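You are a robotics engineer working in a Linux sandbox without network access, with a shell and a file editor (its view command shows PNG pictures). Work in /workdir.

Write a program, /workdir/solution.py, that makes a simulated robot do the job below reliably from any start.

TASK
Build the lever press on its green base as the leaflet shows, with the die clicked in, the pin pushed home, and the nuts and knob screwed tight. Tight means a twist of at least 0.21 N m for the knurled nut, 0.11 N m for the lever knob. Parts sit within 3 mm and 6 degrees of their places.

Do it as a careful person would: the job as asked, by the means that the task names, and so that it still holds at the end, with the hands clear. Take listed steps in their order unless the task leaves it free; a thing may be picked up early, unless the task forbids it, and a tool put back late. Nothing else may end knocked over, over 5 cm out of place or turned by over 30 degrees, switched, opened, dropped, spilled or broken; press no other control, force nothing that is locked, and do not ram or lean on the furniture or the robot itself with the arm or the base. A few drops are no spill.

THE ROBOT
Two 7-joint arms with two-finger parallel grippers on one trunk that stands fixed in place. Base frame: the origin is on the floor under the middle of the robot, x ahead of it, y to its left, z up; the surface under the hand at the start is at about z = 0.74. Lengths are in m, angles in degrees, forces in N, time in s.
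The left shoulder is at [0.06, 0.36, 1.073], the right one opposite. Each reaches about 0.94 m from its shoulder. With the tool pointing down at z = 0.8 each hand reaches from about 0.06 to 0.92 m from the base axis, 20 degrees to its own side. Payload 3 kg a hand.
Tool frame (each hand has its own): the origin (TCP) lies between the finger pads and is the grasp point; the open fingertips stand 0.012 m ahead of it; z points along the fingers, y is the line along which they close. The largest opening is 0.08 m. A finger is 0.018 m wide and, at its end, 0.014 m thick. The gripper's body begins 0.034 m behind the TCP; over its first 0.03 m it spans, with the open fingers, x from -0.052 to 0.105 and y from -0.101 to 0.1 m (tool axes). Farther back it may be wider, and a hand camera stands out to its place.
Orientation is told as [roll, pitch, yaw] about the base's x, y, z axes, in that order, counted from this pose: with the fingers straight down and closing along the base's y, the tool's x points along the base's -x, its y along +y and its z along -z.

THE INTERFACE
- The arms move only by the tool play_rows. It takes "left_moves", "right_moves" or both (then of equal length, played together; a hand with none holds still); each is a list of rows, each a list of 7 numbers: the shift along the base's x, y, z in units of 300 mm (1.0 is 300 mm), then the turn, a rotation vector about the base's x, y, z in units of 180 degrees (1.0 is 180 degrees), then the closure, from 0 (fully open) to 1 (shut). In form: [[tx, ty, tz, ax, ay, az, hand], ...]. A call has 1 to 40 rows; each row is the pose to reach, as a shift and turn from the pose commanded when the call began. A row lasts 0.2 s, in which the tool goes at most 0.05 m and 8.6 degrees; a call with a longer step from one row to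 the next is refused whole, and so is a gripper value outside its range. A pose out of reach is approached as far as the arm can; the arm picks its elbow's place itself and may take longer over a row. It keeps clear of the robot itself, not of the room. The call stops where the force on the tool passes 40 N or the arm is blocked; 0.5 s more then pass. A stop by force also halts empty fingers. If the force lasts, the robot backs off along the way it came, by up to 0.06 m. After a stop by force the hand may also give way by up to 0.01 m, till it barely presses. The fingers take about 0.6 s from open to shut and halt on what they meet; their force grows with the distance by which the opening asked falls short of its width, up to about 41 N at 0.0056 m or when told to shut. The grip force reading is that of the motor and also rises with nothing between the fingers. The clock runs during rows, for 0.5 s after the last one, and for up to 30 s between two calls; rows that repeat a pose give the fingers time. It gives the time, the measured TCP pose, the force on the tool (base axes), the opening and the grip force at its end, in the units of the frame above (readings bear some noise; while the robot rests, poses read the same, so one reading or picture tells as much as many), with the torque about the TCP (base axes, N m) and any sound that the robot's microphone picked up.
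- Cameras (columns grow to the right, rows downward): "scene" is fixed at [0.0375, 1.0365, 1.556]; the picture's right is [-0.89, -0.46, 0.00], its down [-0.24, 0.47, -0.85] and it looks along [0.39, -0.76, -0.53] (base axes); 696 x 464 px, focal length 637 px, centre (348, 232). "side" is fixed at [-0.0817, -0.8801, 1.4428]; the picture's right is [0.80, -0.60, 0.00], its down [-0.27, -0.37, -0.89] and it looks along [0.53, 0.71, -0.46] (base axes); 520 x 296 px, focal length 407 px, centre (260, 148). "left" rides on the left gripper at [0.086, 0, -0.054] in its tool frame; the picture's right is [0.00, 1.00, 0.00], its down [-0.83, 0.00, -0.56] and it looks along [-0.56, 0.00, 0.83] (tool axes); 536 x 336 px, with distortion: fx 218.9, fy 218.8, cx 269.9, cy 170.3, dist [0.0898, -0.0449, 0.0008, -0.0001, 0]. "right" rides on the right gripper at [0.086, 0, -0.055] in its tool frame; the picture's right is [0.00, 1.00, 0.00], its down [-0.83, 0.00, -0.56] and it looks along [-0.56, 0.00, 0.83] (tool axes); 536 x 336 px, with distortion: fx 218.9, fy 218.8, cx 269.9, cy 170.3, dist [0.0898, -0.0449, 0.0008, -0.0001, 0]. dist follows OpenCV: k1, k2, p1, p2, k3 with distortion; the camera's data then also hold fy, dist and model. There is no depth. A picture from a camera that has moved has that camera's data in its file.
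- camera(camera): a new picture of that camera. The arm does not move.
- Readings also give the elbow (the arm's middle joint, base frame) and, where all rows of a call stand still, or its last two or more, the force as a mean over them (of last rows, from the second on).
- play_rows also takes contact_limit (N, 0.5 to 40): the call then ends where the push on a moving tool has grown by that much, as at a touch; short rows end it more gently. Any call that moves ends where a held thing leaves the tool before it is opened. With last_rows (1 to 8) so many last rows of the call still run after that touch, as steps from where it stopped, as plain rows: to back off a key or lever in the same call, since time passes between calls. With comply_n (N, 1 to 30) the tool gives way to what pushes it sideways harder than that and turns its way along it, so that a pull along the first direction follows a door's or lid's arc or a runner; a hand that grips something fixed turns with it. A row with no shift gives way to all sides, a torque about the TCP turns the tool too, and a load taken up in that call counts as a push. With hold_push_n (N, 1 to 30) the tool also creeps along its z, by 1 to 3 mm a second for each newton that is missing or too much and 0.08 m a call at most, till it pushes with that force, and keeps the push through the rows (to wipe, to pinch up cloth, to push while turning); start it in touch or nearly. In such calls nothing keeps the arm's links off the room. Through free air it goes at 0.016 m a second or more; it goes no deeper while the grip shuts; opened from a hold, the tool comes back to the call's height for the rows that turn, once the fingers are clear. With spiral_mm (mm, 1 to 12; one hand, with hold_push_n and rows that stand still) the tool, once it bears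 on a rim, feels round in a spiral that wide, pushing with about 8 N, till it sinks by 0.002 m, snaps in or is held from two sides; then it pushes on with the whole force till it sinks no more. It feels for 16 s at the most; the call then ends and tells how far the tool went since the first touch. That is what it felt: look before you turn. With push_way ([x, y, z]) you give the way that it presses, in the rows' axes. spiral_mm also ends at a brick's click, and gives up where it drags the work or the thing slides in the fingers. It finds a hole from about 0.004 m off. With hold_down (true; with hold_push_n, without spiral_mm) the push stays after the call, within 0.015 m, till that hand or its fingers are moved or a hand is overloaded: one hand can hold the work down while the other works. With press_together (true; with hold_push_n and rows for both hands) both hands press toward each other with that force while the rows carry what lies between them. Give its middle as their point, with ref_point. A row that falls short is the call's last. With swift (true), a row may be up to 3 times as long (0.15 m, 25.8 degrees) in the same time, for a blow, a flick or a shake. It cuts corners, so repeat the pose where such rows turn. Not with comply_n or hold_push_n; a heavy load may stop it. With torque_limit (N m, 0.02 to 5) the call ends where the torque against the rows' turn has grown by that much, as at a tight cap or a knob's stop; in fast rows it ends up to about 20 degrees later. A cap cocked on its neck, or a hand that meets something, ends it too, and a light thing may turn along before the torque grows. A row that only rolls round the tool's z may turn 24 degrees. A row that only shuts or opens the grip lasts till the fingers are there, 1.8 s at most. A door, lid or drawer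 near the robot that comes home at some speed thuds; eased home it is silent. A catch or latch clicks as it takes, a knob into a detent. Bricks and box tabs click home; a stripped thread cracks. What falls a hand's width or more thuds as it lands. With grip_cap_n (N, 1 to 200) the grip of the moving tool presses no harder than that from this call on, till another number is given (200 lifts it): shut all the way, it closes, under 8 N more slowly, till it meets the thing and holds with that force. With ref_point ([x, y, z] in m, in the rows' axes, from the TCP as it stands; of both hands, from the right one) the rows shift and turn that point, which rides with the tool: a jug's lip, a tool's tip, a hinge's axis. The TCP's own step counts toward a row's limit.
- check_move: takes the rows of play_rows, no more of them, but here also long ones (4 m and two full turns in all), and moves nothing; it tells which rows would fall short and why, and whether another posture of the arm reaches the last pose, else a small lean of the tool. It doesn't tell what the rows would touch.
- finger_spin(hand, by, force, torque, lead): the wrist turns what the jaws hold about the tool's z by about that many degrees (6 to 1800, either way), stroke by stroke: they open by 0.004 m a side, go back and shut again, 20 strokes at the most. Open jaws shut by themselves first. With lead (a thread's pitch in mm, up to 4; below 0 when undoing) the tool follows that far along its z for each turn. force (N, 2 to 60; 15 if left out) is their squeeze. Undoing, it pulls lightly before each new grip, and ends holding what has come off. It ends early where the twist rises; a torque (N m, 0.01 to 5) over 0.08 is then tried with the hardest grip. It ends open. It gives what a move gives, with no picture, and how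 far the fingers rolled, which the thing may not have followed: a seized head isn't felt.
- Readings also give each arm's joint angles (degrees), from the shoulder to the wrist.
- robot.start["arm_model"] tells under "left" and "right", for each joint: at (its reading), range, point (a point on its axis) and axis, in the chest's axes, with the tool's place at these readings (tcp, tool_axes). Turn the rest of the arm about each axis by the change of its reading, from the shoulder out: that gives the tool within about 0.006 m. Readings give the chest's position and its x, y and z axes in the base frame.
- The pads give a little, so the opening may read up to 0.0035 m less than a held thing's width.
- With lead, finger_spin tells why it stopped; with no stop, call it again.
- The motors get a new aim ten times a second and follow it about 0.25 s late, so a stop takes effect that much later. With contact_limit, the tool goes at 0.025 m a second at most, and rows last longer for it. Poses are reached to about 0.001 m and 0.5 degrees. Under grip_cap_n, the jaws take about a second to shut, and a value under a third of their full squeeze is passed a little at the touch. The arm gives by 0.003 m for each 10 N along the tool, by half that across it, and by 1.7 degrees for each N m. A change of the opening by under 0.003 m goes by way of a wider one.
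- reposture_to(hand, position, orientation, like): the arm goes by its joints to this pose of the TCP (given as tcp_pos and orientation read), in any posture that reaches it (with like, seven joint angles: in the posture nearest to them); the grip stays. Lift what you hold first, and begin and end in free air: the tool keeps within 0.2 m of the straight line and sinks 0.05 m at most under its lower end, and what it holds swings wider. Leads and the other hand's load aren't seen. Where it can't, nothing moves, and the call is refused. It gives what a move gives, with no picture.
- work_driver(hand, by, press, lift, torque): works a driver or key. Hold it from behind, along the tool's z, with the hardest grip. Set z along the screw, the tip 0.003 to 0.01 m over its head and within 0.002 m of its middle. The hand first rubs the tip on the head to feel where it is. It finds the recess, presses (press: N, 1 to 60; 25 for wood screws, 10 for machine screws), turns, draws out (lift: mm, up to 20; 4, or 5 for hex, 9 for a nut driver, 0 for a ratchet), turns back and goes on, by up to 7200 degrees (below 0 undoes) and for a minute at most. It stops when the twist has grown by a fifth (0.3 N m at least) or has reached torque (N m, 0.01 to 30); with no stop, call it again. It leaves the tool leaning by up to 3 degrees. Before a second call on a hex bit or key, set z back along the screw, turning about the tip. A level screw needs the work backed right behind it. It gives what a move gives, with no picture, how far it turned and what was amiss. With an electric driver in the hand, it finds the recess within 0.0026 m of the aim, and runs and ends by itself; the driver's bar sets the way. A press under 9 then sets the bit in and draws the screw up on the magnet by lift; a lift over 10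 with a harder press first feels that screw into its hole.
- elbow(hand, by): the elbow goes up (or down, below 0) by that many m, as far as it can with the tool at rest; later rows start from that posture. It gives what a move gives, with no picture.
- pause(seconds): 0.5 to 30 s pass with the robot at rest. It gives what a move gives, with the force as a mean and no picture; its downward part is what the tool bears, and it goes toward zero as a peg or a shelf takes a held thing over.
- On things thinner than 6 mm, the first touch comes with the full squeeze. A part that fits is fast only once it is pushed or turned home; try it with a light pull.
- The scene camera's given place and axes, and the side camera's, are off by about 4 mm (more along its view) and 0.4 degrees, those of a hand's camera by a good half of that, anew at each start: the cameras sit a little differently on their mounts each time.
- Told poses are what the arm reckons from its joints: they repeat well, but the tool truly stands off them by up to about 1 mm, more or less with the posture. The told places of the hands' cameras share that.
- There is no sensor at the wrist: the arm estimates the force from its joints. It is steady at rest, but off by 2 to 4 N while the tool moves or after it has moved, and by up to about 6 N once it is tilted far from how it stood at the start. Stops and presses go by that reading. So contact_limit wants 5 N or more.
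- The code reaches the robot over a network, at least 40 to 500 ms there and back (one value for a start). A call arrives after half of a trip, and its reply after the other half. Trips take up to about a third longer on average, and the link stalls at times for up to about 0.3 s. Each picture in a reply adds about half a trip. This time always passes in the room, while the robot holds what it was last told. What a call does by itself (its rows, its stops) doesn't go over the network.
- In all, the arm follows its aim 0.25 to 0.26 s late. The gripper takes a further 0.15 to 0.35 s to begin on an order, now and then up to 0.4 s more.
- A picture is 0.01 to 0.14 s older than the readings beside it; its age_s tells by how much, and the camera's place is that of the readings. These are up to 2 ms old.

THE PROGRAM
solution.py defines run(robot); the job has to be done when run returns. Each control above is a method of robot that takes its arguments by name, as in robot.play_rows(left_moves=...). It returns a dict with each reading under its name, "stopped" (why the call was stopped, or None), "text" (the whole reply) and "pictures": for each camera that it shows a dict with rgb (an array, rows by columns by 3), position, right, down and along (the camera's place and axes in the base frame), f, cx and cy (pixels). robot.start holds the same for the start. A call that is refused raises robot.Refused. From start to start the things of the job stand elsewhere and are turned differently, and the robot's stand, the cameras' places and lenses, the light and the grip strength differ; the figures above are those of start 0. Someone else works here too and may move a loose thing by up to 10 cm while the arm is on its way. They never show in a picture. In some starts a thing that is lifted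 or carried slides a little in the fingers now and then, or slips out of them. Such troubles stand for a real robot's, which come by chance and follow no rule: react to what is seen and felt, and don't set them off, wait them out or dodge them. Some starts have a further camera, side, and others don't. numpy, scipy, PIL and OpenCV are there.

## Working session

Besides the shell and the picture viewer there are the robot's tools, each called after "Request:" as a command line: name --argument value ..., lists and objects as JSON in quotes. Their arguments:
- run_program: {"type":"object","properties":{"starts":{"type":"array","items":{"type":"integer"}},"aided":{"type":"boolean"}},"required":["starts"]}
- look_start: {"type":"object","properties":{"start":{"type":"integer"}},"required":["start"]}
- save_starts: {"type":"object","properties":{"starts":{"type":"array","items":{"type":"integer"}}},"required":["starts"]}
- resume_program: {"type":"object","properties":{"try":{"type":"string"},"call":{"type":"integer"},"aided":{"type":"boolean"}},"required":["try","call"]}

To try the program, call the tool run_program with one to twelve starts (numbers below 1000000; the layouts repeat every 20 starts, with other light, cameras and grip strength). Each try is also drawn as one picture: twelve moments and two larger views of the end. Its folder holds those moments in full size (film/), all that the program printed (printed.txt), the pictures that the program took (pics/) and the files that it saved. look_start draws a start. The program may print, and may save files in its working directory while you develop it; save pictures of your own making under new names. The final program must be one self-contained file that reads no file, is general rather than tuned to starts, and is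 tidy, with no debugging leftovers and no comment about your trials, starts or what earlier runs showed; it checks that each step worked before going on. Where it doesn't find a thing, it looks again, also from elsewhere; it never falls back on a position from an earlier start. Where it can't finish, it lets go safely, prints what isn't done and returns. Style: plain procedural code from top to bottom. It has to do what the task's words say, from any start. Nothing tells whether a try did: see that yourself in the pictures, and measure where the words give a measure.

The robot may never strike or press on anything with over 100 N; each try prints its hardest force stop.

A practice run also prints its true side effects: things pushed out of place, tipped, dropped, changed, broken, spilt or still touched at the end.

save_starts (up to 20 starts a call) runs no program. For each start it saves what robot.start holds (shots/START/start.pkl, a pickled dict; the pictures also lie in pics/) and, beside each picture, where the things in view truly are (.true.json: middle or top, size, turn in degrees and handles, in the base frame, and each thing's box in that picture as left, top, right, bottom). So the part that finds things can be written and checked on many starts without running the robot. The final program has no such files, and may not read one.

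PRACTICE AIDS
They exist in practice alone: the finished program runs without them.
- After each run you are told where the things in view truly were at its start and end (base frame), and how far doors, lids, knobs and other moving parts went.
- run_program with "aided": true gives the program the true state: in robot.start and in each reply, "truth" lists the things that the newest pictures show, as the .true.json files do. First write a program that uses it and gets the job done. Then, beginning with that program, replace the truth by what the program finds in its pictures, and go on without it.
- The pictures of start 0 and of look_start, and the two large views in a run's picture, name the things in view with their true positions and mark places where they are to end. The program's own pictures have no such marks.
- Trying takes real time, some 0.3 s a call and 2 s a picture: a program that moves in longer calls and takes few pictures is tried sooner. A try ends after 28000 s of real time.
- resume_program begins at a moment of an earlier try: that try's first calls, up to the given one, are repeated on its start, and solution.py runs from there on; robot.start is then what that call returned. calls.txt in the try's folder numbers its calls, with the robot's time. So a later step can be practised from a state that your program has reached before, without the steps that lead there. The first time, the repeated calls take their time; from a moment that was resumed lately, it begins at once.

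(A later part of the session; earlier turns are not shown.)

```bash
cd /workdir && cat src/g_plan.py src/h_survey.py
```

```text
# ---------------------------------------------------------------- choosing hands, grips and ways

# The grips to choose from, the plainest first: pitches about the closing line, rolls across it, extra opening.
STRAIGHT = [0], [0], [13]
GRIP_CHOICES = [STRAIGHT, (range(-180, 180, 6), [0], [13]), (range(-180, 180, 6), [0, 6, -6], [13, 5])]


def missing(kind):
    return sum(step.kind == kind for step in STEPS) - sum(thing["kind"] == kind for thing in state["things"])


def loose(kind):
    return [thing for thing in state["things"] if thing["kind"] == kind and not thing["fitted"]]


def scenery(but=None):
    """The shapes and poses of all known things."""
    return [(SHAPES[thing["kind"]], thing["pose"]) for thing in state["things"] if thing is not but] + state["stands"]


def neighbours(pose, but=None):
    return [(shape, place) for shape, place in scenery(but) if size((place - pose)[:2, 3]) < 190]


def on_stand(kind, pose):
    return kind in ON_STAND and tilt_of(pose) < 5 and abs(pose[2, 3] - state["bench"] - ON_STAND[kind]) < 2


def obstacles(but=None):
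    points = [points_of(*item) for item in scenery(but)]
    points.append(apply(state["base"], list(itertools.product(range(-45, 46, 6), range(-78, 79, 6), [14]))))
    if state["leaflet"] is not None:
        sheet = list(itertools.product([-3], range(-220, 221, 8), range(0, 310, 6)))
        points.append(apply(state["leaflet"] @ frame(pitch=28), sheet))
    return np.vstack(points)


def gaps(pose, width, points):
    """The room round each part of the hand, on its way in along its own axis."""
    near = points[np.abs(points[:, :2] - apply(pose, (0, 0, -80))[:2]).max(1) < 190]
    x, y, z = ((near - pose[:3, 3]) @ pose[:3, :3]).T
    y = np.abs(y)
    boxes = [(low, high, -half, half, end) for low, high, half, end in HAND_BOXES]
    boxes += [(-10, 10, width / 2, width / 2 + thick, end) for thick, end in ((15, FINGERTIP), (21, -7), (28, -15))]
    room = [np.maximum.reduce([x0 - x, x - x1, y0 - y, y - y1, z - end]) for x0, x1, y0, y1, end in boxes]
    room.append(np.linalg.norm(near - lowest_wrist(pose), axis=1) - WRIST_RADIUS)
    return np.min(room, axis=1, initial=99)


def awkwardness(hand, pose, width, points):
    length, turn, lean = stretch(hand, pose), abs(wrist_turn(hand, pose)), 180 - tilt_of(pose)
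    if length > 704 or turn > 158:
        return np.inf
    room = gaps(pose, width, points)
    if room.min() < -0.5:
        return np.inf
    behind = apply(inv(state["base"]) @ pose, HAND_POINTS)[:, 0].max()
    return ((turn / 110) ** 2 + (yaw_of(pose) / 150) ** 2 + 2 * rise(length, 660, 704) + 4 * rise(length, 260, 160)
            + (3 * rise(room, 16, 0) ** 2 + 4 * rise(room, 3, 0)).sum() + 4 * rise(behind, 210, 280)
            + min(lean, 18) / 8 + lean / 30)


def likenesses(kind, pose):
    """The poses in which the part looks the same."""
    if stands_round(kind, pose):
        return [pose @ frame(yaw=yaw) for yaw in range(2, 360, 6)]
    poses = [pose, pose @ frame(yaw=180)] if kind == "bar" else [pose]
    if kind in REVERSIBLE and tilt_of(pose) > 45:
        poses += [like @ frame(z=2 * middle_of(SHAPES[kind], np.eye(4))[2], pitch=180) for like in poses]
    return poses


def rank_of(kind, pose):
    return min((rank for pitch, roll, rank in RESTS[kind] for like in likenesses(kind, pose)[:4]
                if like[2, :3] @ frame(pitch=pitch, roll=roll)[2, :3] > 0.99), default=3)


def grips_of(kind, pose, choices, count=1):
    """The grips that come from above and keep the hand clear of the part itself."""
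    own, grips, likes = points_of(SHAPES[kind], np.eye(4)), [], likenesses(kind, pose)[:4]
    flips = [0] if stands_round(kind, pose) else [0, 180]
    for (k, (plain, width)), flip, pitch, roll, extra in itertools.product(enumerate(GRIPS[kind][:count]), flips, *choices):
        square = plain @ frame(yaw=flip, pitch=pitch)
        if max(tilt_of(like @ square) for like in likes) > 112 and gaps(square, width + 5, own).min() > 1:
            grips.append({"square": square, "pose": square @ frame(roll=roll), "width": width, "open": width + extra,
                          "cost": 2 * bool(k) + 4 * bool(roll) + (13 - extra) / 2})
    return grips


def transfers(thing, targets, grips, points):
    """The ways to bring a part to one of the targets (pose, cost), the easiest first."""
    kind, ways = thing["kind"], []
    foot = apply(thing["pose"], corners_of(SHAPES[kind]))[:, 2].min()
    floor = foot if foot > state["bench"] + 4 and not on_stand(kind, thing["pose"]) else state["bench"]
    for hand, grip in itertools.product(HANDS, grips):
        picks, puts = [], []
        for like in likenesses(kind, thing["pose"]):
            pick = above(like @ grip["pose"], floor, grip["open"])
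            if hand_points(pick, 0)[0][:, 2].min() < max(floor + 6, (like @ grip["pose"])[2, 3] - 8):
                shunned = sum(6 * rise(size(twist_between(pick, bad)), 30, 10) for bad in state["shunned"])
                picks.append((awkwardness(hand, pick, grip["open"], points) + shunned + grip["cost"], like, pick))
        picks.sort(key=first)
        if not picks or picks[0][0] >= min((item["cost"] + 5 for item in ways), default=np.inf):
            continue
        for target, cost in targets:
            if tilt_of(target @ grip["square"]) > 112:
                put = above(target @ grip["square"], state["bench"], grip["width"] + 6)
                fall = put[2, 3] - (target @ grip["square"])[2, 3]
                if fall < 40:
                    puts.append((awkwardness(hand, put, grip["width"] + 6, points) + fall / 5 + cost, target, put))
        for (pick_cost, like, pick), (put_cost, target, put) in itertools.product(picks[:19:6], sorted(puts, key=first)[:5:4]):
            ways.append({"cost": pick_cost + put_cost, "thing": thing, "hand": hand, "grip": grip, "like": like,
                         "floor": floor, "pick": pick, "target": target, "put": put})
    return sorted((item for item in ways if item["cost"] < np.inf), key=lambda item: item["cost"])


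def backed_off(pose, distance):
    return pose @ frame(z=-distance)


def first_in_reach(ways, limit):
    """Takes the ways that cost less than the limit off the list, till one is within the arm's reach."""
    ways.sort(key=lambda item: item["cost"])
    for _ in range(25):
        if not ways or ways[0]["cost"] > limit:
            break
        item = ways.pop(0)
        hand, pick, put = item["hand"], item["pick"], item["put"]
        make_ready(hand)
        if reachable(hand, backed_off(pick, 100), pick, shifted(pick, UP * 60), shifted(put, UP * 60), put):
            return item
    return None


def inset(places):
    """How far the places are inside the part of the bench that the kit covered at the start."""
    sides = ConvexHull(state["worktop"]).equations
    return -(places @ sides[:, :2].T + sides[:, 2]).max(1)


def bench_poses(kind, rest, points, near, count):
    """Poses on free places of the bench for a part that lies as in `rest`, the nearest first."""
    tree, body = KDTree(points[:, :2]), points_of(SHAPES[kind], rest)
    radius = np.linalg.norm(body[:, :2], axis=1).max()
    low, high = state["worktop"].min(0), state["worktop"].max(0)
    grid = np.array(list(itertools.product(*(np.arange(a, b, 12.0) for a, b in zip(low, high)))))
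    room = np.where(inset(grid) > max(radius / 2, 25), tree.query(grid)[0] - radius, -99)
    cost = np.linalg.norm(grid - near[:2], axis=1) + 250 * rise(room, 45, 10) + 1e6 * (room < -radius / 2)
    poses = []
    for _ in range(count):
        if cost.min() < 1e6:
            spot = grid[cost.argmin()]
            cost[np.linalg.norm(grid - spot, axis=1) < 50] = 1e6
            poses += [frame(*spot, state["bench"], yaw) for yaw in range(0, 1 if stands_round(kind, rest) else 360, 30)]
    return [pose @ rest for pose in poses if tree.query(apply(pose, body)[:, :2])[0].min() > 12]


def low_way(load, start, goal):
    """Stations that keep the held part low and over bare bench, so that a fall does it little harm."""
    hand, points = load["hand"], obstacles(load["thing"])
    origin = state["base"][:2, 3] - 1000

    def cells(places):
        return tuple(np.clip((places[:, :2] - origin) / 4, 0, 499).astype(int).T)

    floor = state["bench"] + 50 * any(missing(kind) for kind in GRIPS)
    relief = np.full((500, 500), floor, np.float32)
    np.maximum.at(relief, cells(points), points[:, 2])
    relief = cv2.dilate(relief, cv2.getStructuringElement(cv2.MORPH_ELLIPSE, (9, 9)))
    part = points_of(SHAPES[load["thing"]["kind"]], load["held"], 6)
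    arcs = []
    for bulge in shift_grid(200, 40):
        count = int((size((goal - start)[:2, 3]) + 2 * size(bulge)) / 24) + 1
        poses = [start] + way(hand, [start, goal], 1000, least=count)
        poses = [shifted(pose, bulge * np.sin(np.pi * k / (len(poses) - 1))) for k, pose in enumerate(poses)]
        heights, cost = [], 50 * (inset(np.array(poses)[:, :2, 3]) < 5).sum()
        for pose in poses:
            held = apply(pose, part)
            body = np.vstack([held, *hand_points(pose, load["grip"]["width"])])
            lift = (relief[cells(body)] + 12 - body[:, 2]).max()
            length = stretch(hand, shifted(pose, UP * lift))
            heights.append(pose[2, 3] + lift)
            cost += (1 + (held[:, 2].min() + lift - floor) / 20 + 5 * (relief[cells(held)].max() > floor + 1)
                     + 30 * (length > 698) + 10 * rise(length, 330, 200))
        heights[0], heights[-1] = max(heights[0], start[2, 3]), max(heights[-1], goal[2, 3])
        arcs.append((cost, poses, heights))
    _, poses, heights = min(arcs, key=first)
    stations = []
    for k in range(len(poses) - 1):
        level = max(heights[k:k + 2])
        ends = [shifted(pose, UP * (level - pose[2, 3])) for pose in poses[k:k + 2]]
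        stations += ends[1:] if stations and abs(level - stations[-1][2, 3]) < 4 else ends
    return stations


# ---------------------------------------------------------------- looking round

def note(kind, pose, fitted=False):
    state["things"].append({"kind": kind, "pose": pose, "fitted": fitted})
    if on_stand(kind, pose):
        state["stands"].append((STANDS[kind], pose))
    return state["things"][-1]


def forget(thing):
    state["things"] = [other for other in state["things"] if other is not thing]
    state["last seen"][thing["kind"]] = thing["pose"][:3, 3]


def facing(point, distance, yaw=0.0, pitch=0.0):
    """The tool pose from which the camera sees the point in the clear part of its picture."""
    return tool_at(point, yaw, pitch) @ frame(0.45 * distance - 86, 0, 55 - 0.893 * distance)


def overhead(x, y, yaw=0.0):
    """The tool pose from which the camera looks down on a place of the bench."""
    return tool_at((x, y, state["bench"] + 260), yaw, 20) @ frame(-86, 0, 55)


def nearer_hand(point):
    return min(HANDS, key=lambda hand: size(point - SHOULDER[hand]))


def look_from(hand, poses):
    """Views from the poses, each brought within the arm's reach."""
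    views, points = [], obstacles() if state["things"] else np.zeros((0, 3))
    for pose in poses:
        for _ in range(4):
            outward = (pose[:3, 3] - SHOULDER[hand]) * [1, 1, 0]
            length = stretch(hand, pose)
            pose = shifted(pose, outward / size(outward) * (np.clip(length, 240, 690) - length))
        while gaps(pose, WIDE, points).min() < 15 and pose[2, 3] < state["bench"] + 330:
            pose = shifted(pose, UP * 15)
        make_ready(hand)
        if reachable(hand, pose):
            state["jaws"][hand] = WIDE
            travel(hand, pose)
            views.append(look(hand))
    return views


def remounted(hand, views, mount):
    state["mount"][hand] = mount
    return [dict(view, pose=view["tool"] @ mount) for view in views]


def find_base():
    """The base's rough pose, seen from high up."""
    bench, views = state["bench"], []
    for x, y in ((550, 150), (430, 60), (650, 250), (450, 400)):
        for hand in HANDS:
            seen = look_from(hand, [tool_at((x, y * SIDE[hand], bench + 310), 0, 15)])
            views += remounted(hand, seen, mount_from_fingers(seen)) if seen else []
        found = find(views, "base", frame(z=bench), (200, -550), (950, 550), 3)
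        score, base = max(found, key=first, default=(0, None))
        if score > 0.5:
            return base
    raise Mishap("the green base was not found")


def sweep(hand, base, rows=(-205, -110, -15), columns=(100, 300), yaw=0.0):
    """Views from above of the bench on this hand's side of the base."""
    spots = [(x, y * SIDE[hand]) for k, y in enumerate(columns) for x in rows[::(-1) ** k]]
    return look_from(hand, [overhead(*(base[:2, 3] + spot), -yaw * SIDE[hand]) for spot in spots])


def overlaps(kind, pose):
    """Whether the part at this pose would be where a known thing is."""
    middles = apply(pose, [piece["corners"].mean(0) for piece in SHAPES[kind] if "corners" in piece])
    for other, place in neighbours(pose):
        if other is STANDS.get(kind) and on_stand(kind, pose):
            continue
        local, apart = apply(inv(place), middles), (place - pose)[:3, 3]
        depth = min((local @ piece["planes"][:, :3].T + piece["planes"][:, 3]).max(1).min()
                    for piece in other if "planes" in piece)
        if depth < 1 or (other is not SHAPES["base"] and size(apart[:2]) < 15 and abs(apart[2]) < 25):
            return True
    return False


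def find_on_bench(views, kind, rest, count):
    middle = state["base"][:2, 3]
    return find(views, kind, rest, middle - (290, 510), middle + (260, 410), count)


def spot_parts(views):
    """Notes the parts that stand ready on the bench, the clearest first."""
    found = [(score, kind, pose) for kind in GRIPS for score, pose in find_on_bench(
        views, kind, frame(z=state["bench"] + ON_STAND.get(kind, 0)), 14 if kind in ROUND else 4)]
    for score, kind, pose in sorted(found, key=first, reverse=True):
        if score > 0.42 and missing(kind) and not overlaps(kind, pose):
            note(kind, pose)


def ways_to_lie(kind):
    """The part at rest on the bench, on the base and on its stand."""
    rests = [shifted(resting(kind, pitch, roll), UP * (state["bench"] + level))
             for pitch, roll, _ in RESTS[kind] for level in (0, 14)]
    return rests + [frame(z=state["bench"] + ON_STAND[kind])] if kind in ON_STAND else rests


def how_it_lies(views, kind, point):
    """The likeliest pose of a part that lies near the point, flat or leaning on something, after its score."""
    shape = SHAPES[kind]
    span = np.ptp(corners_of(shape), axis=0).max() / 2 + 30
    leaning = [shifted(resting(kind, pitch, roll, lean), UP * state["bench"])
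               for pitch, roll, _ in RESTS[kind][:2] for lean in (-36, -22, -10, 10, 22, 36)]
    results = [(0.0, None)]
    for rests, twists, doubt in ((ways_to_lie(kind), freedom(1, 1, 0.3, yaw=1), 0), (leaning, freedom(*[3] * 6), 0.1)):
        found = [item for rest in rests for item in find(views, kind, rest, point[:2] - span, point[:2] + span, 2)]
        for _, pose in sorted(found, key=first, reverse=True)[:6]:
            seen = visible_shape(kind, pose)
            pose, score = refine(views, seen, pose, twists, neighbours(pose), (5, 4, 3, 2, 1.5), middle_of(shape, pose))
            if not overlaps(kind, pose):
                results.append((score * rise(colour_score(views, seen, pose), -0.3, 0.4) - doubt, pose))
    return max(results, key=first)


def ever_wider_views(near):
    """Batches of views: round a place, if one is given, then over the bench and round the press."""
    base = state["base"]
    if near is not None:
        yield look_from(nearer_hand(near), [overhead(near[0] + x, near[1] + y)
                                            for x, y in ((-90, -60), (-90, 60), (20, 60), (20, -60))])
    for hand in HANDS:
        yield sweep(hand, base)
    for hand in HANDS:
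        yield look_from(hand, [facing(apply(base, (0, 0, 20)), 250, yaw, -15) for yaw in (-70, 0, 70)])
    for hand in HANDS:
        yield sweep(hand, base, (-240, -150, -60, 30), (30, 190, 350), 25)


def look_for(kind):
    """Looks for parts of this kind that are missing, in whatever way they may lie."""
    batches, examined = ever_wider_views(state["last seen"].pop(kind, None)), []
    while missing(kind) and (views := next(batches, None)) is not None:
        found = [(score / (1 + 1.5 * overlaps(kind, pose)), middle_of(SHAPES[kind], pose))
                 for rest in ways_to_lie(kind) for score, pose in find_on_bench(views, kind, rest, 10 if kind in ROUND else 3)]
        suspects = []
        for score, point in sorted(found, key=first, reverse=True):
            if score > 0.12 and all(size((point - other)[:2]) > 22 for other in examined + suspects):
                suspects.append(point)
        for point in suspects[:3]:
            if missing(kind):
                hand = nearer_hand(point)
                close = look_from(hand, [facing(point, 190, yaw - 20 * SIDE[hand], pitch)
                                         for yaw, pitch in ((-70, -5), (0, 22), (0, -15), (70, -5))])
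                score, pose = how_it_lies(close, kind, point)
                examined.append(point)
                if score > 0.42:
                    note(kind, pose)


def get_to_know_bench():
    """Finds the base, calibrates both cameras on it, and finds the leaflet and the parts."""
    state.update(things=[], stands=[])
    base, views, places = find_base(), [], []
    for hand in ("right", "left"):
        seen = look_from(hand, [facing(apply(base, (0, 0, 20)), 230, yaw, pitch)
                                for yaw, pitch in ((0, 22), (0, 0), (0, -25), (-65, 0), (65, 0))])
        if len(seen) < 3:
            raise Mishap(f"the {hand} hand cannot look at the base")
        seen = remounted(hand, seen, mount_from_fingers(seen))
        base = search(seen, SHAPES["base"], [base, base @ frame(yaw=180)], shift_grid(12, 1.5))[0]
        base = refine(seen, SHAPES["base"], base, freedom(3, 3, 3, yaw=2))[0]
        mount, base = calibrate(seen, state["mount"][hand], base)
        places.append(base)
        views += remounted(hand, seen, mount) + sweep(hand, base)
    base = twisted(places[0], twist_between(*places) / 2)
    state.update(base=base, bench=base[2, 3], leaflet=find_leaflet(views, base))
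    note("base", base, fitted=True)
    spot_parts(views)
    state["worktop"] = np.vstack([apply(pose, corners_of(shape))[:, :2] for shape, pose in scenery()])
    for kind in GRIPS:
        look_for(kind)
```

```bash
cd /workdir && cat src/i_handle.py src/j_fit.py; cat dev/log.py dev/sum.sh dev/lg.sh
```

```text
# ---------------------------------------------------------------- taking and carrying

def look_closely(views, thing, reach):
    """Corrects a loose part's pose from close views; a part that the newest does not show is forgotten."""
    kind, pose = thing["kind"], thing["pose"]
    shape, others = visible_shape(kind, pose), neighbours(pose, thing)
    turns = [0] if stands_round(kind, pose) else [-reach / 2, 0, reach / 2]
    pose = search(views, shape, [spun(pose, turn) for turn in turns], shift_grid(reach, 0.5), others)[0]
    pose = refine(views, shape, pose, freedom(2, 2, 0.3, yaw=len(turns) - 1), others)[0]
    if search(views[-1:], shape, [pose], others=others)[1] < 0.28:
        forget(thing)
        raise Mishap(f"the {kind} is not where it was seen")
    thing["pose"] = pose


def cover_of(view, kind, held, margin):
    """1 on the pixels that the held part covers."""
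    cover = silhouette(view["mask"].shape, [dict(piece, colour=True) for piece in SHAPES[kind]],
                       lambda corners: project(view, apply(view["tool"] @ held, corners)))
    return cv2.dilate(cover, np.ones((2 * margin + 1,) * 2))


def traced(view, kind, held):
    """The edges that the view shows on the held part, as a shape in the tool frame."""
    slopes = cv2.GaussianBlur(view["slopes"], (0, 0), 1.0)
    rows, columns = np.nonzero(np.linalg.norm(slopes, axis=2) * view["mask"] * cover_of(view, kind, held, 2) > 0.45)
    angles = np.arctan2(*slopes[rows, columns].T[::-1]) / 2
    pixels, normals = np.c_[columns, rows], np.c_[np.cos(angles), np.sin(angles)]
    offsets, weights = edge_offsets(view, pixels, normals, 1.5)
    pixels = pixels + normals * offsets[:, None]
    known = outline(dict(view, mask=np.ones_like(view["mask"])), SHAPES[kind], view["tool"] @ held)[0]
    points = known[KDTree(project(view, known)).query(pixels)[1]]
    scale = apply(inv(view["pose"]), points)[:, 2:] / view["focal"]
    for _ in range(3):
        points = points + ((pixels - project(view, points)) * scale) @ view["pose"][:3, :2].T
    axes = view["tool"][:3, :3]
    along, sight = (normals[:, ::-1] * [1, -1] * scale) @ view["pose"][:3, :2].T, view["pose"][:3, 3] - points
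    edges = np.c_[apply(inv(view["tool"]), points), along @ axes, sight @ axes, sight @ axes, weights]
    return [{"edges": edges[np.abs(offsets) < 0.5]}]


def shut_on(hand, kind, width):
    jaws(hand, 0)
    if not -4 < opening(hand) - width < 2:
        raise Mishap(f"the grip on the {kind} has the wrong width")


def grasp(hand, thing, grip, floor):
    """Looks closely at the part, grips it and notes how it sits in the fingers."""
    kind, pick = thing["kind"], above(thing["pose"] @ grip["pose"], floor, grip["open"])
    top = max(-5.0, -apply(inv(pick) @ thing["pose"], corners_of(SHAPES[kind]))[:, 2].min())
    state["shunned"].append(pick)
    state["jaws"][hand] = grip["open"]
    travel(hand, backed_off(pick, top + 100))
    views = [look(hand)]
    look_closely(views, thing, 7)
    move_freely(hand, backed_off(above(thing["pose"] @ grip["pose"], floor, grip["open"]), top + 28), step=15)
    views.append(look(hand))
    look_closely(views, thing, 2)
    pick = above(thing["pose"] @ grip["pose"], floor, grip["open"])
    move(hand, pick, contact_limit=8)
    if size(twist_between(pick, tool(hand))[:3]) > 2.5:
        raise Mishap(f"the hand met something on its way to the {kind}")
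    shut_on(hand, kind, grip["width"])
    views.append(look(hand))
    pose = refine(views, visible_shape(kind, thing["pose"]), thing["pose"], freedom(1, 1, 0.4), reaches=(2, 1.5))[0]
    offset = twist_between(np.eye(4), inv(tool(hand)) @ pose @ grip["square"])
    held = frame(offset[0], 0, offset[2], pitch=offset[4]) @ inv(grip["square"])
    state["load"] = {"hand": hand, "thing": thing, "grip": grip, "held": held, "slid": np.zeros(6),
                     "edges": traced(views[-1], kind, held)}
    state["shunned"].pop()


def has_slid(view):
    """Compares the held part with how it sat before, and notes how it sits now."""
    load, pose = state["load"], view["tool"]
    edges, fits = load["edges"], []
    whole = dict(view, mask=np.ones_like(view["mask"]), slopes=view["slopes"] * view["mask"][..., None])
    sinking = np.vstack([freedom(z=1), freedom(y=0.5, yaw=1, axes=pose)])
    for doubt, pitches, shifts, twists in (
            (0, [0], shift_grid(14, 0.4, [UP]), sinking),
            (0.04, range(-36, 37, 3), shift_grid(12, 0.75, pose[:3, [0, 2]].T), freedom(1, 0.5, 1, 0, 2, 1, pose))):
        now = search([whole], edges, [pose @ frame(pitch=pitch) for pitch in pitches], shifts)[0]
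        now, score = search([whole], edges, [refine([view], edges, now, twists)[0]])
        slide = twist_between(np.eye(4), inv(pose) @ now)
        fits.append((score - doubt - size(slide) / 200, slide))
    slide = max(fits, key=first)[1]
    if size(slide[:3]) < 0.9 and abs(slide[4]) < 1.6:
        return False
    load["slid"] += slide
    load["held"] = frame(slide[0], 0, slide[2], pitch=slide[4]) @ load["held"]
    load["edges"] = traced(view, load["thing"]["kind"], load["held"])
    return True


def unload():
    """Notes that the part is no longer held, and that its pose is not known."""
    load, state["load"] = state["load"], None
    load["thing"]["pose"] = tool(load["hand"]) @ load["held"]
    forget(load["thing"])


def let_go():
    hand, width = state["load"]["hand"], state["load"]["grip"]["width"]
    unload()
    jaws(hand, width + 6)
    move_freely(hand, backed_off(state["aim"][hand], 45), step=15)


def lift():
    hand, kind = state["load"]["hand"], state["load"]["thing"]["kind"]
    if move(hand, shifted(state["aim"][hand], UP * (32 if kind == "punch" else 16)), contact_limit=15):
        let_go()
        raise Mishap(f"the {kind} is caught")
    has_slid(look(hand))


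def carry(goal):
    hand = state["load"]["hand"]
    move_freely(hand, *low_way(state["load"], state["aim"][hand], goal), goal, step=28)


def holding_at(target):
    """The tool pose that brings the held part to the target, or as near as the hand can be there."""
    load = state["load"]
    width, points = load["grip"]["width"] + 6, obstacles(load["thing"])
    pose = above(target @ inv(load["held"]), state["bench"], width)
    if abs(load["slid"][4]) > 5 and awkwardness(load["hand"], pose, width, points) == np.inf:
        return above(target @ load["grip"]["pose"], state["bench"], width)
    return pose


def put_down(target):
    """Sets the held part down on the bench."""
    load = state["load"]
    hand = load["hand"]
    lift()
    carry(shifted(holding_at(target), UP * (14 + abs(load["slid"][4]))))
    has_slid(look(hand))
    move(hand, shifted(holding_at(target), -UP), step=1.2, contact_limit=6)
    miss = twist_between(target, tool(hand) @ load["held"])
    let_go()
    if size(miss[:3]) < 4 and size(miss[3:]) < 4:
        note(load["thing"]["kind"], target)


def recover():
    """After a mishap: puts back what is still held, and gets the hands clear."""
    load = state["load"]
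    if load and opening(load["hand"]) < load["grip"]["width"] - 6:
        unload()
    elif load:
        put_down(load["thing"]["pose"])
    for hand in HANDS:
        if state["jaws"][hand] == 0:
            jaws(hand, opening(hand) + 7)
        if tool(hand)[2, 3] < state["bench"] + 190:
            move(hand, backed_off(state["aim"][hand], 40), contact_limit=20)
            move(hand, raised(state["aim"][hand]), step=20)


# ---------------------------------------------------------------- fitting the parts

def inward(step):
    return state["base"][:3, 1] if step.kind == "pin" else -UP


def short_of_place(step, gap, like=None):
    """The pose of the part on its way in, that far short of its place, and else like the given one."""
    place = state["base"] @ step.place
    like = place if like is None else like
    return shifted(like, inward(step) * ((place - like)[:3, 3] @ inward(step) - gap))


def press_parts(but=None):
    return [(SHAPES[thing["kind"]], thing["pose"]) for thing in state["things"] if thing["fitted"] and thing is not but]


def with_parts(points, steps):
    return np.vstack([points] + [points_of(SHAPES[step.kind], short_of_place(step, 0)) for step in steps])


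def next_use(kind):
    """The steps before the next one for this kind of part, and the poses in which it may be let go then."""
    fitted = sum(thing["fitted"] for thing in state["things"] if thing["kind"] == kind)
    index = [step.kind for step in STEPS].index(kind) + fitted
    return STEPS[:index], [(like, 0.0) for like in likenesses(kind, short_of_place(STEPS[index], STEPS[index].release))]


def stopovers(thing):
    """Poses on the bench from which the part is easier to fit, each with the cost of what is then left to do."""
    kind, stops = thing["kind"], []
    earlier, targets = next_use(kind)
    points, targets = with_parts(obstacles(thing), earlier), targets[::3 if kind in ROUND else 1]
    for pitch, roll, rank in RESTS[kind]:
        if rank > rank_of(kind, thing["pose"]) or (kind, rank) == ("punch", 0):
            continue
        for pose in bench_poses(kind, resting(kind, pitch, roll), points, apply(state["base"], (-120, 0, 0)), 10):
            onward = [] if rank else transfers({"kind": kind, "pose": pose}, targets, grips_of(kind, pose, STRAIGHT), points)
            if rank or onward:
                cost = 25 * rank or onward[0]["cost"] + 2
                stops += [(like, cost) for like in likenesses(kind, pose)[::5 if stands_round(kind, pose) else 1]]
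    return stops


def choose_transfer(things, to_press):
    """Which of these like parts to move and how: to the press if that is asked and can be done, else to a stopover."""
    kind, ways, stops = things[0]["kind"], [], {}
    for choices, final in itertools.product(GRIP_CHOICES, (True, False)):
        if final and (not to_press or (kind in THREADS and choices is not STRAIGHT)):
            continue
        for k, thing in enumerate(things):
            if not final and k not in stops:
                stops[k] = stopovers(thing)
            targets, count = (next_use(kind)[1], 1) if final else (stops[k], 4)
            ways += [dict(item, final=final)
                     for item in transfers(thing, targets, grips_of(kind, thing["pose"], choices, count), obstacles(thing))]
        plan = first_in_reach(ways, 20 if kind == "pin" else 12)
        if plan:
            return plan
    return first_in_reach(ways, np.inf)


def effort(thing, points):
    """How hard it is to get at a loose part."""
    kind, least = thing["kind"], np.inf
    for choices, extra in zip(GRIP_CHOICES, (0, 5)):
        if least > extra:
            for hand, grip, like in itertools.product(HANDS, grips_of(kind, thing["pose"], choices, 4),
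                                                      likenesses(kind, thing["pose"])):
                pick = above(like @ grip["pose"], state["bench"], grip["open"])
                least = min(least, awkwardness(hand, pick, grip["open"], points) + grip["cost"] + extra)
    return least


def next_transfer(step):
    """The next part to move for this step: first those that would be hard to get at after it."""
    for thing in state["things"]:
        if not thing["fitted"] and thing["kind"] != step.kind:
            points = obstacles(thing)
            later = effort(thing, with_parts(points, [step]))
            if later > 7 and later > effort(thing, points) + 4 and (plan := choose_transfer([thing], False)):
                return plan
    plan = choose_transfer(loose(step.kind), True)
    if not plan:
        forget(loose(step.kind)[0])
        raise Mishap(f"no hand can get at the {step.kind}")
    return plan


def line_up(step, target):
    """Brings the held part before its opening. Gives the target as this hand's camera sees it."""
    load = state["load"]
    hand, outward = load["hand"], -inward(step) * (step.entry + 4 - step.release)
    guide = next(thing for thing in state["things"] if thing["kind"] == step.guide)
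    lift()
    check_hold()
    carry(shifted(target @ inv(load["held"]), outward + UP * 8))
    view = look(hand)
    has_slid(view)
    check_hold()
    view["mask"] *= 1 - cover_of(view, step.kind, load["held"], 3)
    seen, score = refine([view], SHAPES[step.guide], guide["pose"], freedom(1, 1, 0.3, yaw=0.2), press_parts(guide))
    corrected = seen @ inv(guide["pose"]) @ target
    if score > 0.35 and size(twist_between(target, corrected)) < 4:
        target = corrected
    move_freely(hand, shifted(target @ inv(load["held"]), outward), step=5)
    return target


def check_hold():
    kind, slid = state["load"]["thing"]["kind"], state["load"]["slid"]
    if max(abs(slid[4]) / 5, abs(slid[0]) / 3) > (3 if kind == "punch" else 1):
        raise Mishap(f"the {kind} sits askew in the fingers")


def slide_in(step, target):
    """Moves the held part to the target, feeling for the opening where it meets a rim."""
    load, direction = state["load"], inward(step)
    hand, slack = load["hand"], 4 if step.kind in FASTENED else 2.2
    start = state["aim"][hand]

    def left():
        return (target - tool(hand) @ load["held"])[:3, 3] @ direction

    for attempt in range(5):
        stopped = move(hand, target @ inv(load["held"]), step=1.5, contact_limit=6 + 2 * min(attempt, 2))
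        if left() < slack:
            return
        if attempt and has_slid(look(hand)):
            move(hand, shifted(target @ inv(load["held"]), -direction * (left() + 2)), contact_limit=10)
        elif attempt or not stopped:
            play(hand, [state["aim"][hand]] * 2, hold_push_n=8, spiral_mm=3, push_way=list(direction))
            if left() < slack:
                return
            target = shifted(target, (tool(hand) @ load["held"] - target)[:3, 3] + direction * left())
    move(hand, start, contact_limit=20)
    raise Mishap(f"the {step.kind} did not go in")


def push_home(step):
    hand = state["load"]["hand"]
    for newtons in (12, 20, 28):
        play(hand, [state["aim"][hand]] * 8, hold_push_n=newtons, push_way=list(inward(step)))
        if step.kind == "pin" or "snap" in state["heard"] or "click" in state["heard"]:
            return
    raise Mishap("the die did not click in")


def turn_about(hand, axis, angle, sink=0.0, step=20.0, **options):
    """Turns the tool clockwise, as seen from above, about the upright axis through a point."""
    start = shifted(state["aim"][hand], -UP * sink)
    count = int(abs(angle) / step) + 1
    return play(hand, [spun(start, -angle * k / count, axis) for k in range(count + 1)], **options)


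def start_thread(entry):
    """Sets the held part on its stud and turns it until it holds against a light pull."""
    load = state["load"]
    hand, kind = load["hand"], load["thing"]["kind"]
    for aside in ((0, 0), (0, 0), (1, 0), (-1, 0), (0, 1), (0, -1)):
        start = shifted(entry, (*aside, 0))
        turn_about(hand, start[:3, 3], wrist_turn(hand, tool(hand)) - 100, step=8)
        start = spun(start, yaw_of(state["aim"][hand] @ load["held"]) - yaw_of(start))
        move_freely(hand, start @ inv(load["held"]))
        move(hand, shifted(start, -UP * 11) @ inv(load["held"]), step=0.7, contact_limit=5)
        turn_about(hand, start[:3, 3], 200, sink=0.8, step=8)
        if move(hand, shifted(state["aim"][hand], UP * (5 if kind == "nut" else 14)), step=0.7, contact_limit=7):
            return
    raise Mishap(f"the {kind} did not take to its thread")


def screw_tight(hand, kind, place):
    """Turns the part on its stud down stroke by stroke, until its twist stops three strokes running."""
    (grip, width), (pitch, twist) = GRIPS[kind][0], THREADS[kind]
    turned_by, stops = 200.0, 0
    for _ in range(26):
        jaws(hand, width + 5.5)
        height = grip[2, 3] + 1 + max(0.0, 5.5 - (turned_by + 100) / 360) * pitch
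        level = tool_at(place[:3, 3] + UP * height, yaw_of(tool(hand)))
        move_freely(hand, level)
        if stops == 3:
            move_freely(hand, backed_off(level, 45), step=15)
            return
        turn_about(hand, level[:3, 3], wrist_turn(hand, level) - 100)
        shut_on(hand, kind, width)
        if stops or turned_by > 2400:
            limit = min(twist, 0.0135 * max(state["readings"][hand + "_gripper_force"], 19))
            reply = turn_about(hand, level[:3, 3], 75, step=3, torque_limit=limit)
        else:
            reply = turn_about(hand, level[:3, 3], 200, torque_limit=twist)
        turned_by += 100 - wrist_turn(hand, tool(hand))
        stops = stops + 1 if "torque" in (reply["stopped"] or "") else 0
    raise Mishap(f"the {kind} did not get tight")


def drive_home(step, target):
    """Fits the held part, which is on its way in, and leaves it."""
    hand = state["load"]["hand"]
    if step.kind in THREADS:
        unload()
        screw_tight(hand, step.kind, shifted(target, -UP * step.release))
        return
    slide_in(step, target)
    if step.kind in FASTENED:
        push_home(step)
    let_go()


def seen_gap(step, hand):
    """How far short of its place the part is seen on the press, or None if it is not seen there."""
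    kind, place = step.kind, short_of_place(step, 0)
    shape, others, views, score = SHAPES[kind], press_parts(), [], 0
    leans = (0, 3, 6) if kind == "bridge" else (0,)
    twists = freedom(0.3, 0.3, 0.5) if kind in ROUND else freedom(0.5, 0.5, 0.5, pitch=max(leans) / 2, yaw=0.5)
    for yaw, pitch in ((0, -25), (-40 * SIDE[hand], -15), (35 * SIDE[hand], -10)):
        views += look_from(hand, [facing(middle_of(shape, place), 180, yaw, pitch + 25 * (kind == "pin"))])
        home = search(views, shape, [place @ frame(pitch=lean) for lean in leans], others=others)[0]
        home, home_score = refine(views, shape, home, twists, others)
        poses = [short_of_place(step, gap) for gap in np.arange(3.5, step.entry + 2)]
        pose, score = refine(views, shape, search(views, shape, poses, shift_grid(1, 1), others)[0], twists, others)
        if home_score > max(0.34, score - 0.1) and size(twist_between(place, home)[:3]) < 2.5:
            return 0.0
    return (place - pose)[:3, 3] @ inward(step) if score > 0.45 else None


def fit(step):
    """Does one step of the leaflet, trying again after mishaps. Gives the last mishap if it cannot."""
    kind, plan, fastened, trouble = step.kind, None, False, None
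    state.update(heard="", shunned=[])
    for _ in range(12):
        try:
            if trouble:
                recover()
            trouble = None
            gap = seen_gap(step, plan["hand"]) if plan and plan["final"] and missing(kind) else None
            if gap == 0 and (fastened or kind not in FASTENED):
                note(kind, short_of_place(step, 0), fitted=True)
                return None
            fastened = False
            if gap is None:
                plan = None
                for sought in {kind, *state["last seen"]}:
                    look_for(sought)
                if not loose(kind):
                    return f"the {kind} was not found"
                plan = next_transfer(step)
                plan["thing"]["pose"] = plan["like"]
                grasp(plan["hand"], plan["thing"], plan["grip"], plan["floor"])
                if not plan["final"]:
                    put_down(plan["target"])
                    continue
                plan["target"] = line_up(step, plan["target"])
                if kind in THREADS:
                    start_thread(shifted(plan["target"], UP * (step.entry + 4 - step.release)))
            else:
                grip = dict(plan["grip"], pose=plan["grip"]["square"], open=plan["grip"]["width"] + 7)
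                grasp(plan["hand"], note(kind, short_of_place(step, gap, plan["target"])), grip, state["bench"])
            drive_home(step, plan["target"])
            fastened = True
        except Mishap as mishap:
            trouble = str(mishap)
            print("Trying again:", trouble)
    return trouble or f"the {kind} could not be fitted"


def run(robot):
    state.update({"robot": robot, "readings": dict(robot.start), "heard": "", "bench": 740.0, "load": None,
                  "last seen": {}, "jaws": dict.fromkeys(HANDS, WIDE), "mount": dict.fromkeys(HANDS, NOMINAL_MOUNT)})
    state["aim"] = {hand: tool(hand) for hand in HANDS}
    to_do = list(STEPS)
    for _ in range(3):
        try:
            get_to_know_bench()
            trouble = None
            break
        except Mishap as mishap:
            trouble = str(mishap)
    while to_do and not trouble:
        trouble = fit(to_do[0])
        if not trouble:
            to_do.pop(0)
    for _ in range(3 if trouble else 0):
        with contextlib.suppress(Mishap):
            recover()
    for hand in HANDS:
        with contextlib.suppress(Mishap):
            park(hand)
    if trouble:
        print(f"Stopped: {trouble}. Not fitted:", ", ".join(step.kind for step in to_do))
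    else:
        print("The press is built.")


# ======== development logging (not part of the final program)
import pickle, time, builtins, traceback, os
np.set_printoptions(precision=1,suppress=True,linewidth=200)
LOG=open('log.txt','w'); NC=[0]; TR={'r':[]}
def log(*a): builtins.print(f'#{NC[0]}',*a,file=LOG,flush=True)
def print(*a): log('PRINT',*a); builtins.print(f'#{NC[0]}',*[str(x)[:70] for x in a if x!='Trying again:'])
def rel(p): return np.r_[p[:3,3]-state['base'][:3,3],yaw_of(p),tilt_of(p)] if 'base' in state else p[:3,3]
def tr(k): return [(np.array(t['centre'])*1000-state['base'][:3,3]).round().tolist()+[t['yaw'],t['tilt']] for t in TR.get('now',[]) if t['name'].endswith(k)]
class Spy:
    def __init__(s,r): s.r=r; s.start=r.start; s.Refused=r.Refused
    def __getattr__(s,c):
        def f(**a):
            NC[0]+=1
            try: r=getattr(s.r,c)(**a)
            except s.Refused as e: log('REFUSED',c,e); raise
            if c=='camera' and 'truth' in r: TR['now']=r['truth']
            if c=='check_move' and 'short' in r['text']: log('check',r['text'][-150:])
            if c=='reposture_to': log('REPOSTURE',a['hand'],state['readings'][a['hand']+'_joint angles'],'->',r[a['hand']+'_joint angles'],r['stopped'])
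            if c=='play_rows':
                h='left' if 'left_moves' in a else 'right'; o={k:round(v,2) for k,v in a.items() if 'moves' not in k and k!='push_way'}
                x=[l[:100] for l in r['text'].split('\n') if not l.startswith(('left_','right_','chest','t:','left joints','right joints'))]
                if o or x: log('  play',h[0],len(a[h+'_moves']),o,'t',r['t'],np.array(r[h+'_tcp_pos'])*1000-(state['base'][:3,3] if 'base' in state else 0),r[h+'_orientation'],'F',r[h+'_ft_force'],'Mz',r[h+'_moment'][2],'w',round(r[h+'_grip_width']*1000,1),r[h+'_gripper_force'],*x,*([r[h+'_joint angles']] if x and not o else []))
                if any('heard' in l and 'snap' not in l for l in x): print(*[l for l in x if 'heard' in l])
            return r
        return f
def wrap(name,after=None,before=None):
    g=globals()[name]
    def f(*a,**k):
        if before: before(*a,**k)
        t=time.process_time(); r=g(*a,**k)
        if after: after(r,time.process_time()-t,*a,**k)
        return r
    globals()[name]=f
def _view(r,t,picture,tcp,op,mount):
    d={k:v for k,v in picture.items() if k!='rgb'}; d.update(png=cv2.imencode('.png',picture['rgb'])[1],tcp_mm=tcp,opening=op,mount=mount,truth=TR.get('now'),
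        load=state['load'] or {},things=state['things'],base=state.get('base'))
    pickle.dump(d,open(f'v{NC[0]:04d}.pkl','wb'))
def dump(tag,**k): pickle.dump(dict({a:b for a,b in state.items() if a not in('robot','readings')},**k),open(f's{NC[0]:04d}_{tag}.pkl','wb'))
wrap('make_view',_view)
wrap('search',lambda r,t,*a,**k: TR.update(s=TR.get('s',[])[-5:]+[round(float(r[1]),2)]))
wrap('refine',lambda r,t,*a,**k: TR.update(r=TR['r'][-7:]+[r]))
wrap('spot_parts',lambda r,t,*a,**k: log('spot',round(t),'s',[(x['kind'],*rel(x['pose']).round().astype(int).tolist()[:4]) for x in state['things'][1:]],'missing',[k for k in GRIPS if missing(k)]))
wrap('how_it_lies',lambda r,t,v,k,p: log('LIES',k,len(v),'views at',p-state['base'][:3,3],'score %.2f'%r[0],r[1] is not None and (middle_of(SHAPES[k],r[1])-state['base'][:3,3],rel(r[1])[3:],rank_of(k,r[1])),tr(k),round(t),'s'))
wrap('get_to_know_bench',lambda r,t: log('base',state['base'][:3,3],round(yaw_of(state['base']),2),'leaflet',None if state['leaflet'] is None else rel(state['leaflet'])))
wrap('next_transfer',lambda r,t,step: log('PLAN',r['thing']['kind'],r['hand'],'final' if r['final'] else 'RELAY','cost',round(r['cost'],1),'pick',rel(r['pick']),'put',rel(r['put']),'gripcost',r['grip']['cost'],round(t,1),'s',np.array(state['readings'][r['hand']+'_joint angles']).round()))
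wrap('low_way',lambda r,t,l,a,b: log('  way',len(r),'z',sorted({round(p[2,3]-state['bench']) for p in r}),round(t,1),'s'))
wrap('grasp',lambda r,t,h,thing,g,f: log('  took',twist_between(np.eye(4),state['load']['held']@g['square']),'w',round(opening(h),1),'scores',[round(x[1],2) for x in TR['r'][-3:]],tr(thing['kind'])))
def _slid(r,t,v):
    L=state['load']; k=L['thing']['kind']; bel=middle_of(SHAPES[k],v['tool']@L['held'])
    T=sorted([x for x in TR.get('now',[]) if x['name'].endswith(k)],key=lambda x: size(np.array(x['centre'])*1000-bel))[:1]
    log('  SLID' if r else '  held',k,L['slid'][[0,1,2,4,5]],'near',twist_between(np.eye(4),inv(v['tool'])@TR['r'][-2][0])[[0,1,2,4]],'scores',TR['s'][-3],TR['s'][-1],'w',round(v['opening'],1),*[((np.array(x['centre'])*1000-bel)@v['tool'][:3,:3],x['tilt']) for x in T])
wrap('has_slid',_slid)
wrap('line_up',lambda r,t,s,e: log('  lineup',twist_between(e,r),'%.2f'%TR['r'][-1][1]))
wrap('seen_gap',lambda r,t,s,h: log('  CHECK',s.kind,r,'home %.2f'%TR['r'][-2][1],twist_between(short_of_place(s,0),TR['r'][-2][0]),'raised %.2f'%TR['r'][-1][1],twist_between(short_of_place(s,0),TR['r'][-1][0])[:3],tr(s.kind)))
wrap('fit',None,lambda step: dump(step[0],step=[k for k,s in enumerate(STEPS) if s is step][0]))
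wrap('next_transfer',None,lambda step: dump('plan',step=[k for k,s in enumerate(STEPS) if s is step][0]))
_run=run
def run(robot):
    try: _run(Spy(robot))
    except Exception: log(traceback.format_exc()); builtins.print(traceback.format_exc()[-400:])
    log('END cpu',round(time.process_time()),'t',state['readings']['t'])
#!/bin/bash
# short digest of runs: sum.sh 021
for d in /workdir/runs/$1_start*; do echo "== $(basename $d)"; grep -E "PRINT|SLID|LIES|RELAY|REFUSED|END|Error|left the tool|out of reach|spiral|passed|blocked| check " $d/log.txt | sed -E 's/  +/ /g; s/array//g; s/gripcost.*//; s/ F \[.*\] Mz/ Mz/' | cut -c1-${2:-170}; done
#!/bin/bash
# lg.sh run from to [exclude-regex] [width]
awk -v a=$2 -v b=$3 '{n=substr($1,2)+0} n>=a && n<=b' /workdir/runs/$1/log.txt | grep -vE "${4:-zzzz}" | sed -E 's/  +/ /g; s/array//g; s/stopped in row/STOP/; s/\((left|right) hand\)//; s/the force on the tool changed by.*/touch/; s/-0\. /0 /g; s/\. / /g; s/\[ /[/g; s/contact_limit/cl/' | cut -c1-${5:-230}
```

```bash
cd /workdir && sed -i "s/if not l.startswith(('left_','right_','chest','t:','left joints','right joints'))/if not l.startswith(('left_','right_','chest','t:','left joints','right joints')) and 'so far' not in l/" dev/log.py && grep -n "so far" runs/021_start44/log.txt | head -2 | cut -c1-500; dev/lg.sh 021_start44 245 272 'zzz' 260
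```

```text
103:#259   play l 17 {} t 473.2 [-129.8  -43.4   80.7] [-0.5, -0.2, -52.1] F [0.4, 1.7, -2.5] Mz 0.01 w 13.0 0.0 stops so far: 1, the hardest at 40 N stopped in row 6 (left hand): the force on the tool passed its limit at 40 N (the readings are from  [27.2, 30.1, 4.5, 117.3, -3.2, 32.8, -18.4]
105:#260   play l 2 {'contact_limit': 15} t 475.4 [-130.   -43.6  112.1] [-0.5, -0.1, -52.1] F [-0.4, 1.0, -1.8] Mz -0.07 w 0.0 24.1 stops so far: 1, the hardest at 40 N
#248 CHECK buffer 0.0 home 0.63 [0.1 0.4 0.3 0 0 0 ] raised 0.59 [-1.2 0.2 2.6] [[0.0, 47.0, 77.0, 32.0, 0], [0.0, -48.0, 77.0, -15.0, 0]]
#249 PLAN punch left final cost 0.3 pick [-197.9 -65.8 60 -52 180 ] put [0 0 101 -51.9 180 ] gripcost 0.0 0.7 s [42 27 -15 115 -18 18 47.]
#254 play l 2 {'cl': 8} t 466.1 [-196.7 -65.7 60.1] [-0.2, 0.1, -51.9] F [1.2, 1.1, 1.4] Mz 0.05 w 27.3 0.1
#256 took [0.5 0 -0.2 0 -0.1 0 ] w 13.5 scores [np.float64(0.6), np.float64(0.62), np.float64(0.6)] [[-198.0, -66.0, 41.0, -77.0, 0]]
#257 play l 2 {'cl': 15} t 470.2 [-197.1 -65.6 91.9] [-0.2, 0.1, -51.9] F [0.9, -1.3, -2.7] Mz -0.26 w 13.5 31.2
#258 held punch [0 0 0 0 0.] near [0 0 0 0.] scores 0.68 0.68 w 13.5 (([-0.5, -0.9, 0.4]), 0)
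#258 way 14 z [66, 86, 92, 94, 136] 0.3 s
#259 play l 17 {} t 473.2 [-129.8 -43.4 80.7] [-0.5, -0.2, -52.1] F [0.4, 1.7, -2.5] Mz 0.01 w 13.0 0.0 stops so far: 1, the hardest at 40 N STOP 6 : the force on the tool passed its limit at 40 N (the readings are from [27.2, 30.1, 4.5, 117.3, -3.2, 32.8, -18
#259 PRINT Trying again: the left hand was stopped
#260 play l 2 {'cl': 15} t 475.4 [-130 -43.6 112.1] [-0.5, -0.1, -52.1] F [-0.4, 1.0, -1.8] Mz -0.07 w 0.0 24.1 stops so far: 1, the hardest at 40 N
#260 PRINT Trying again: the punch slipped out of the fingers
#261 play l 2 {} t 477.0 [-129.9 -43.3 112.1] [-0.2, 0.3, -52.1] F [1.0, 0.8, -0.4] Mz -0.04 w 8.0 0.0 stops so far: 1, the hardest at 40 N [27.2, 26.3, 4.6, 117.5, -3.3, 36.6, -18.1]
#262 play l 2 {'cl': 20} t 479.6 [-130 -43.7 151.9] [-0.2, 0.3, -52.1] F [-1.0, 0.6, -2.6] Mz -0.1 w 8.0 0.0 stops so far: 1, the hardest at 40 N
#263 play l 4 {} t 481.2 [-129.6 -43.6 205 ] [-0.3, 0.3, -52.1] F [0.6, -0.7, -0.5] Mz 0.03 w 8.0 0.1 stops so far: 1, the hardest at 40 N [26.3, 16.8, 5.7, 116.0, -2.0, 47.6, -19.0]
#265 play l 13 {} t 485.6 [-40.4 -0.5 177.8] [0.1, -24.8, 0.2] F [-1.9, 1.1, 0.6] Mz -0.1 w 80.0 0.0 stops so far: 1, the hardest at 40 N [39.3, 23.3, -15.4, 120.0, -18.0, 15.9, 42.9]
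#268 play l 10 {} t 489.3 [-17.6 14.3 182.8] [0.1, -14.6, -40.0] F [-0.8, 0.7, -2.8] Mz 0.22 w 80.0 0.2 stops so far: 1, the hardest at 40 N [13.6, 25.5, 8.9, 111.4, 1.5, 29.5, -20.1]
#271 play l 13 {} t 493.6 [-11.2 -7.9 184.5] [0.1, -9.6, 35.0] F [0.7, 0.4, -0.3] Mz 0.18 w 80.0 0.1 stops so far: 1, the hardest at 40 N [35.0, 30.7, -10.8, 99.6, -4.2, 45.6, 63.8]
#272 CHECK punch None home 0.01 [0 -0.1 0.1 0 0 0 ] raised 0.03 [0 1 3.5] [[-107.0, -97.0, 8.0, 144.0, 90]]
```

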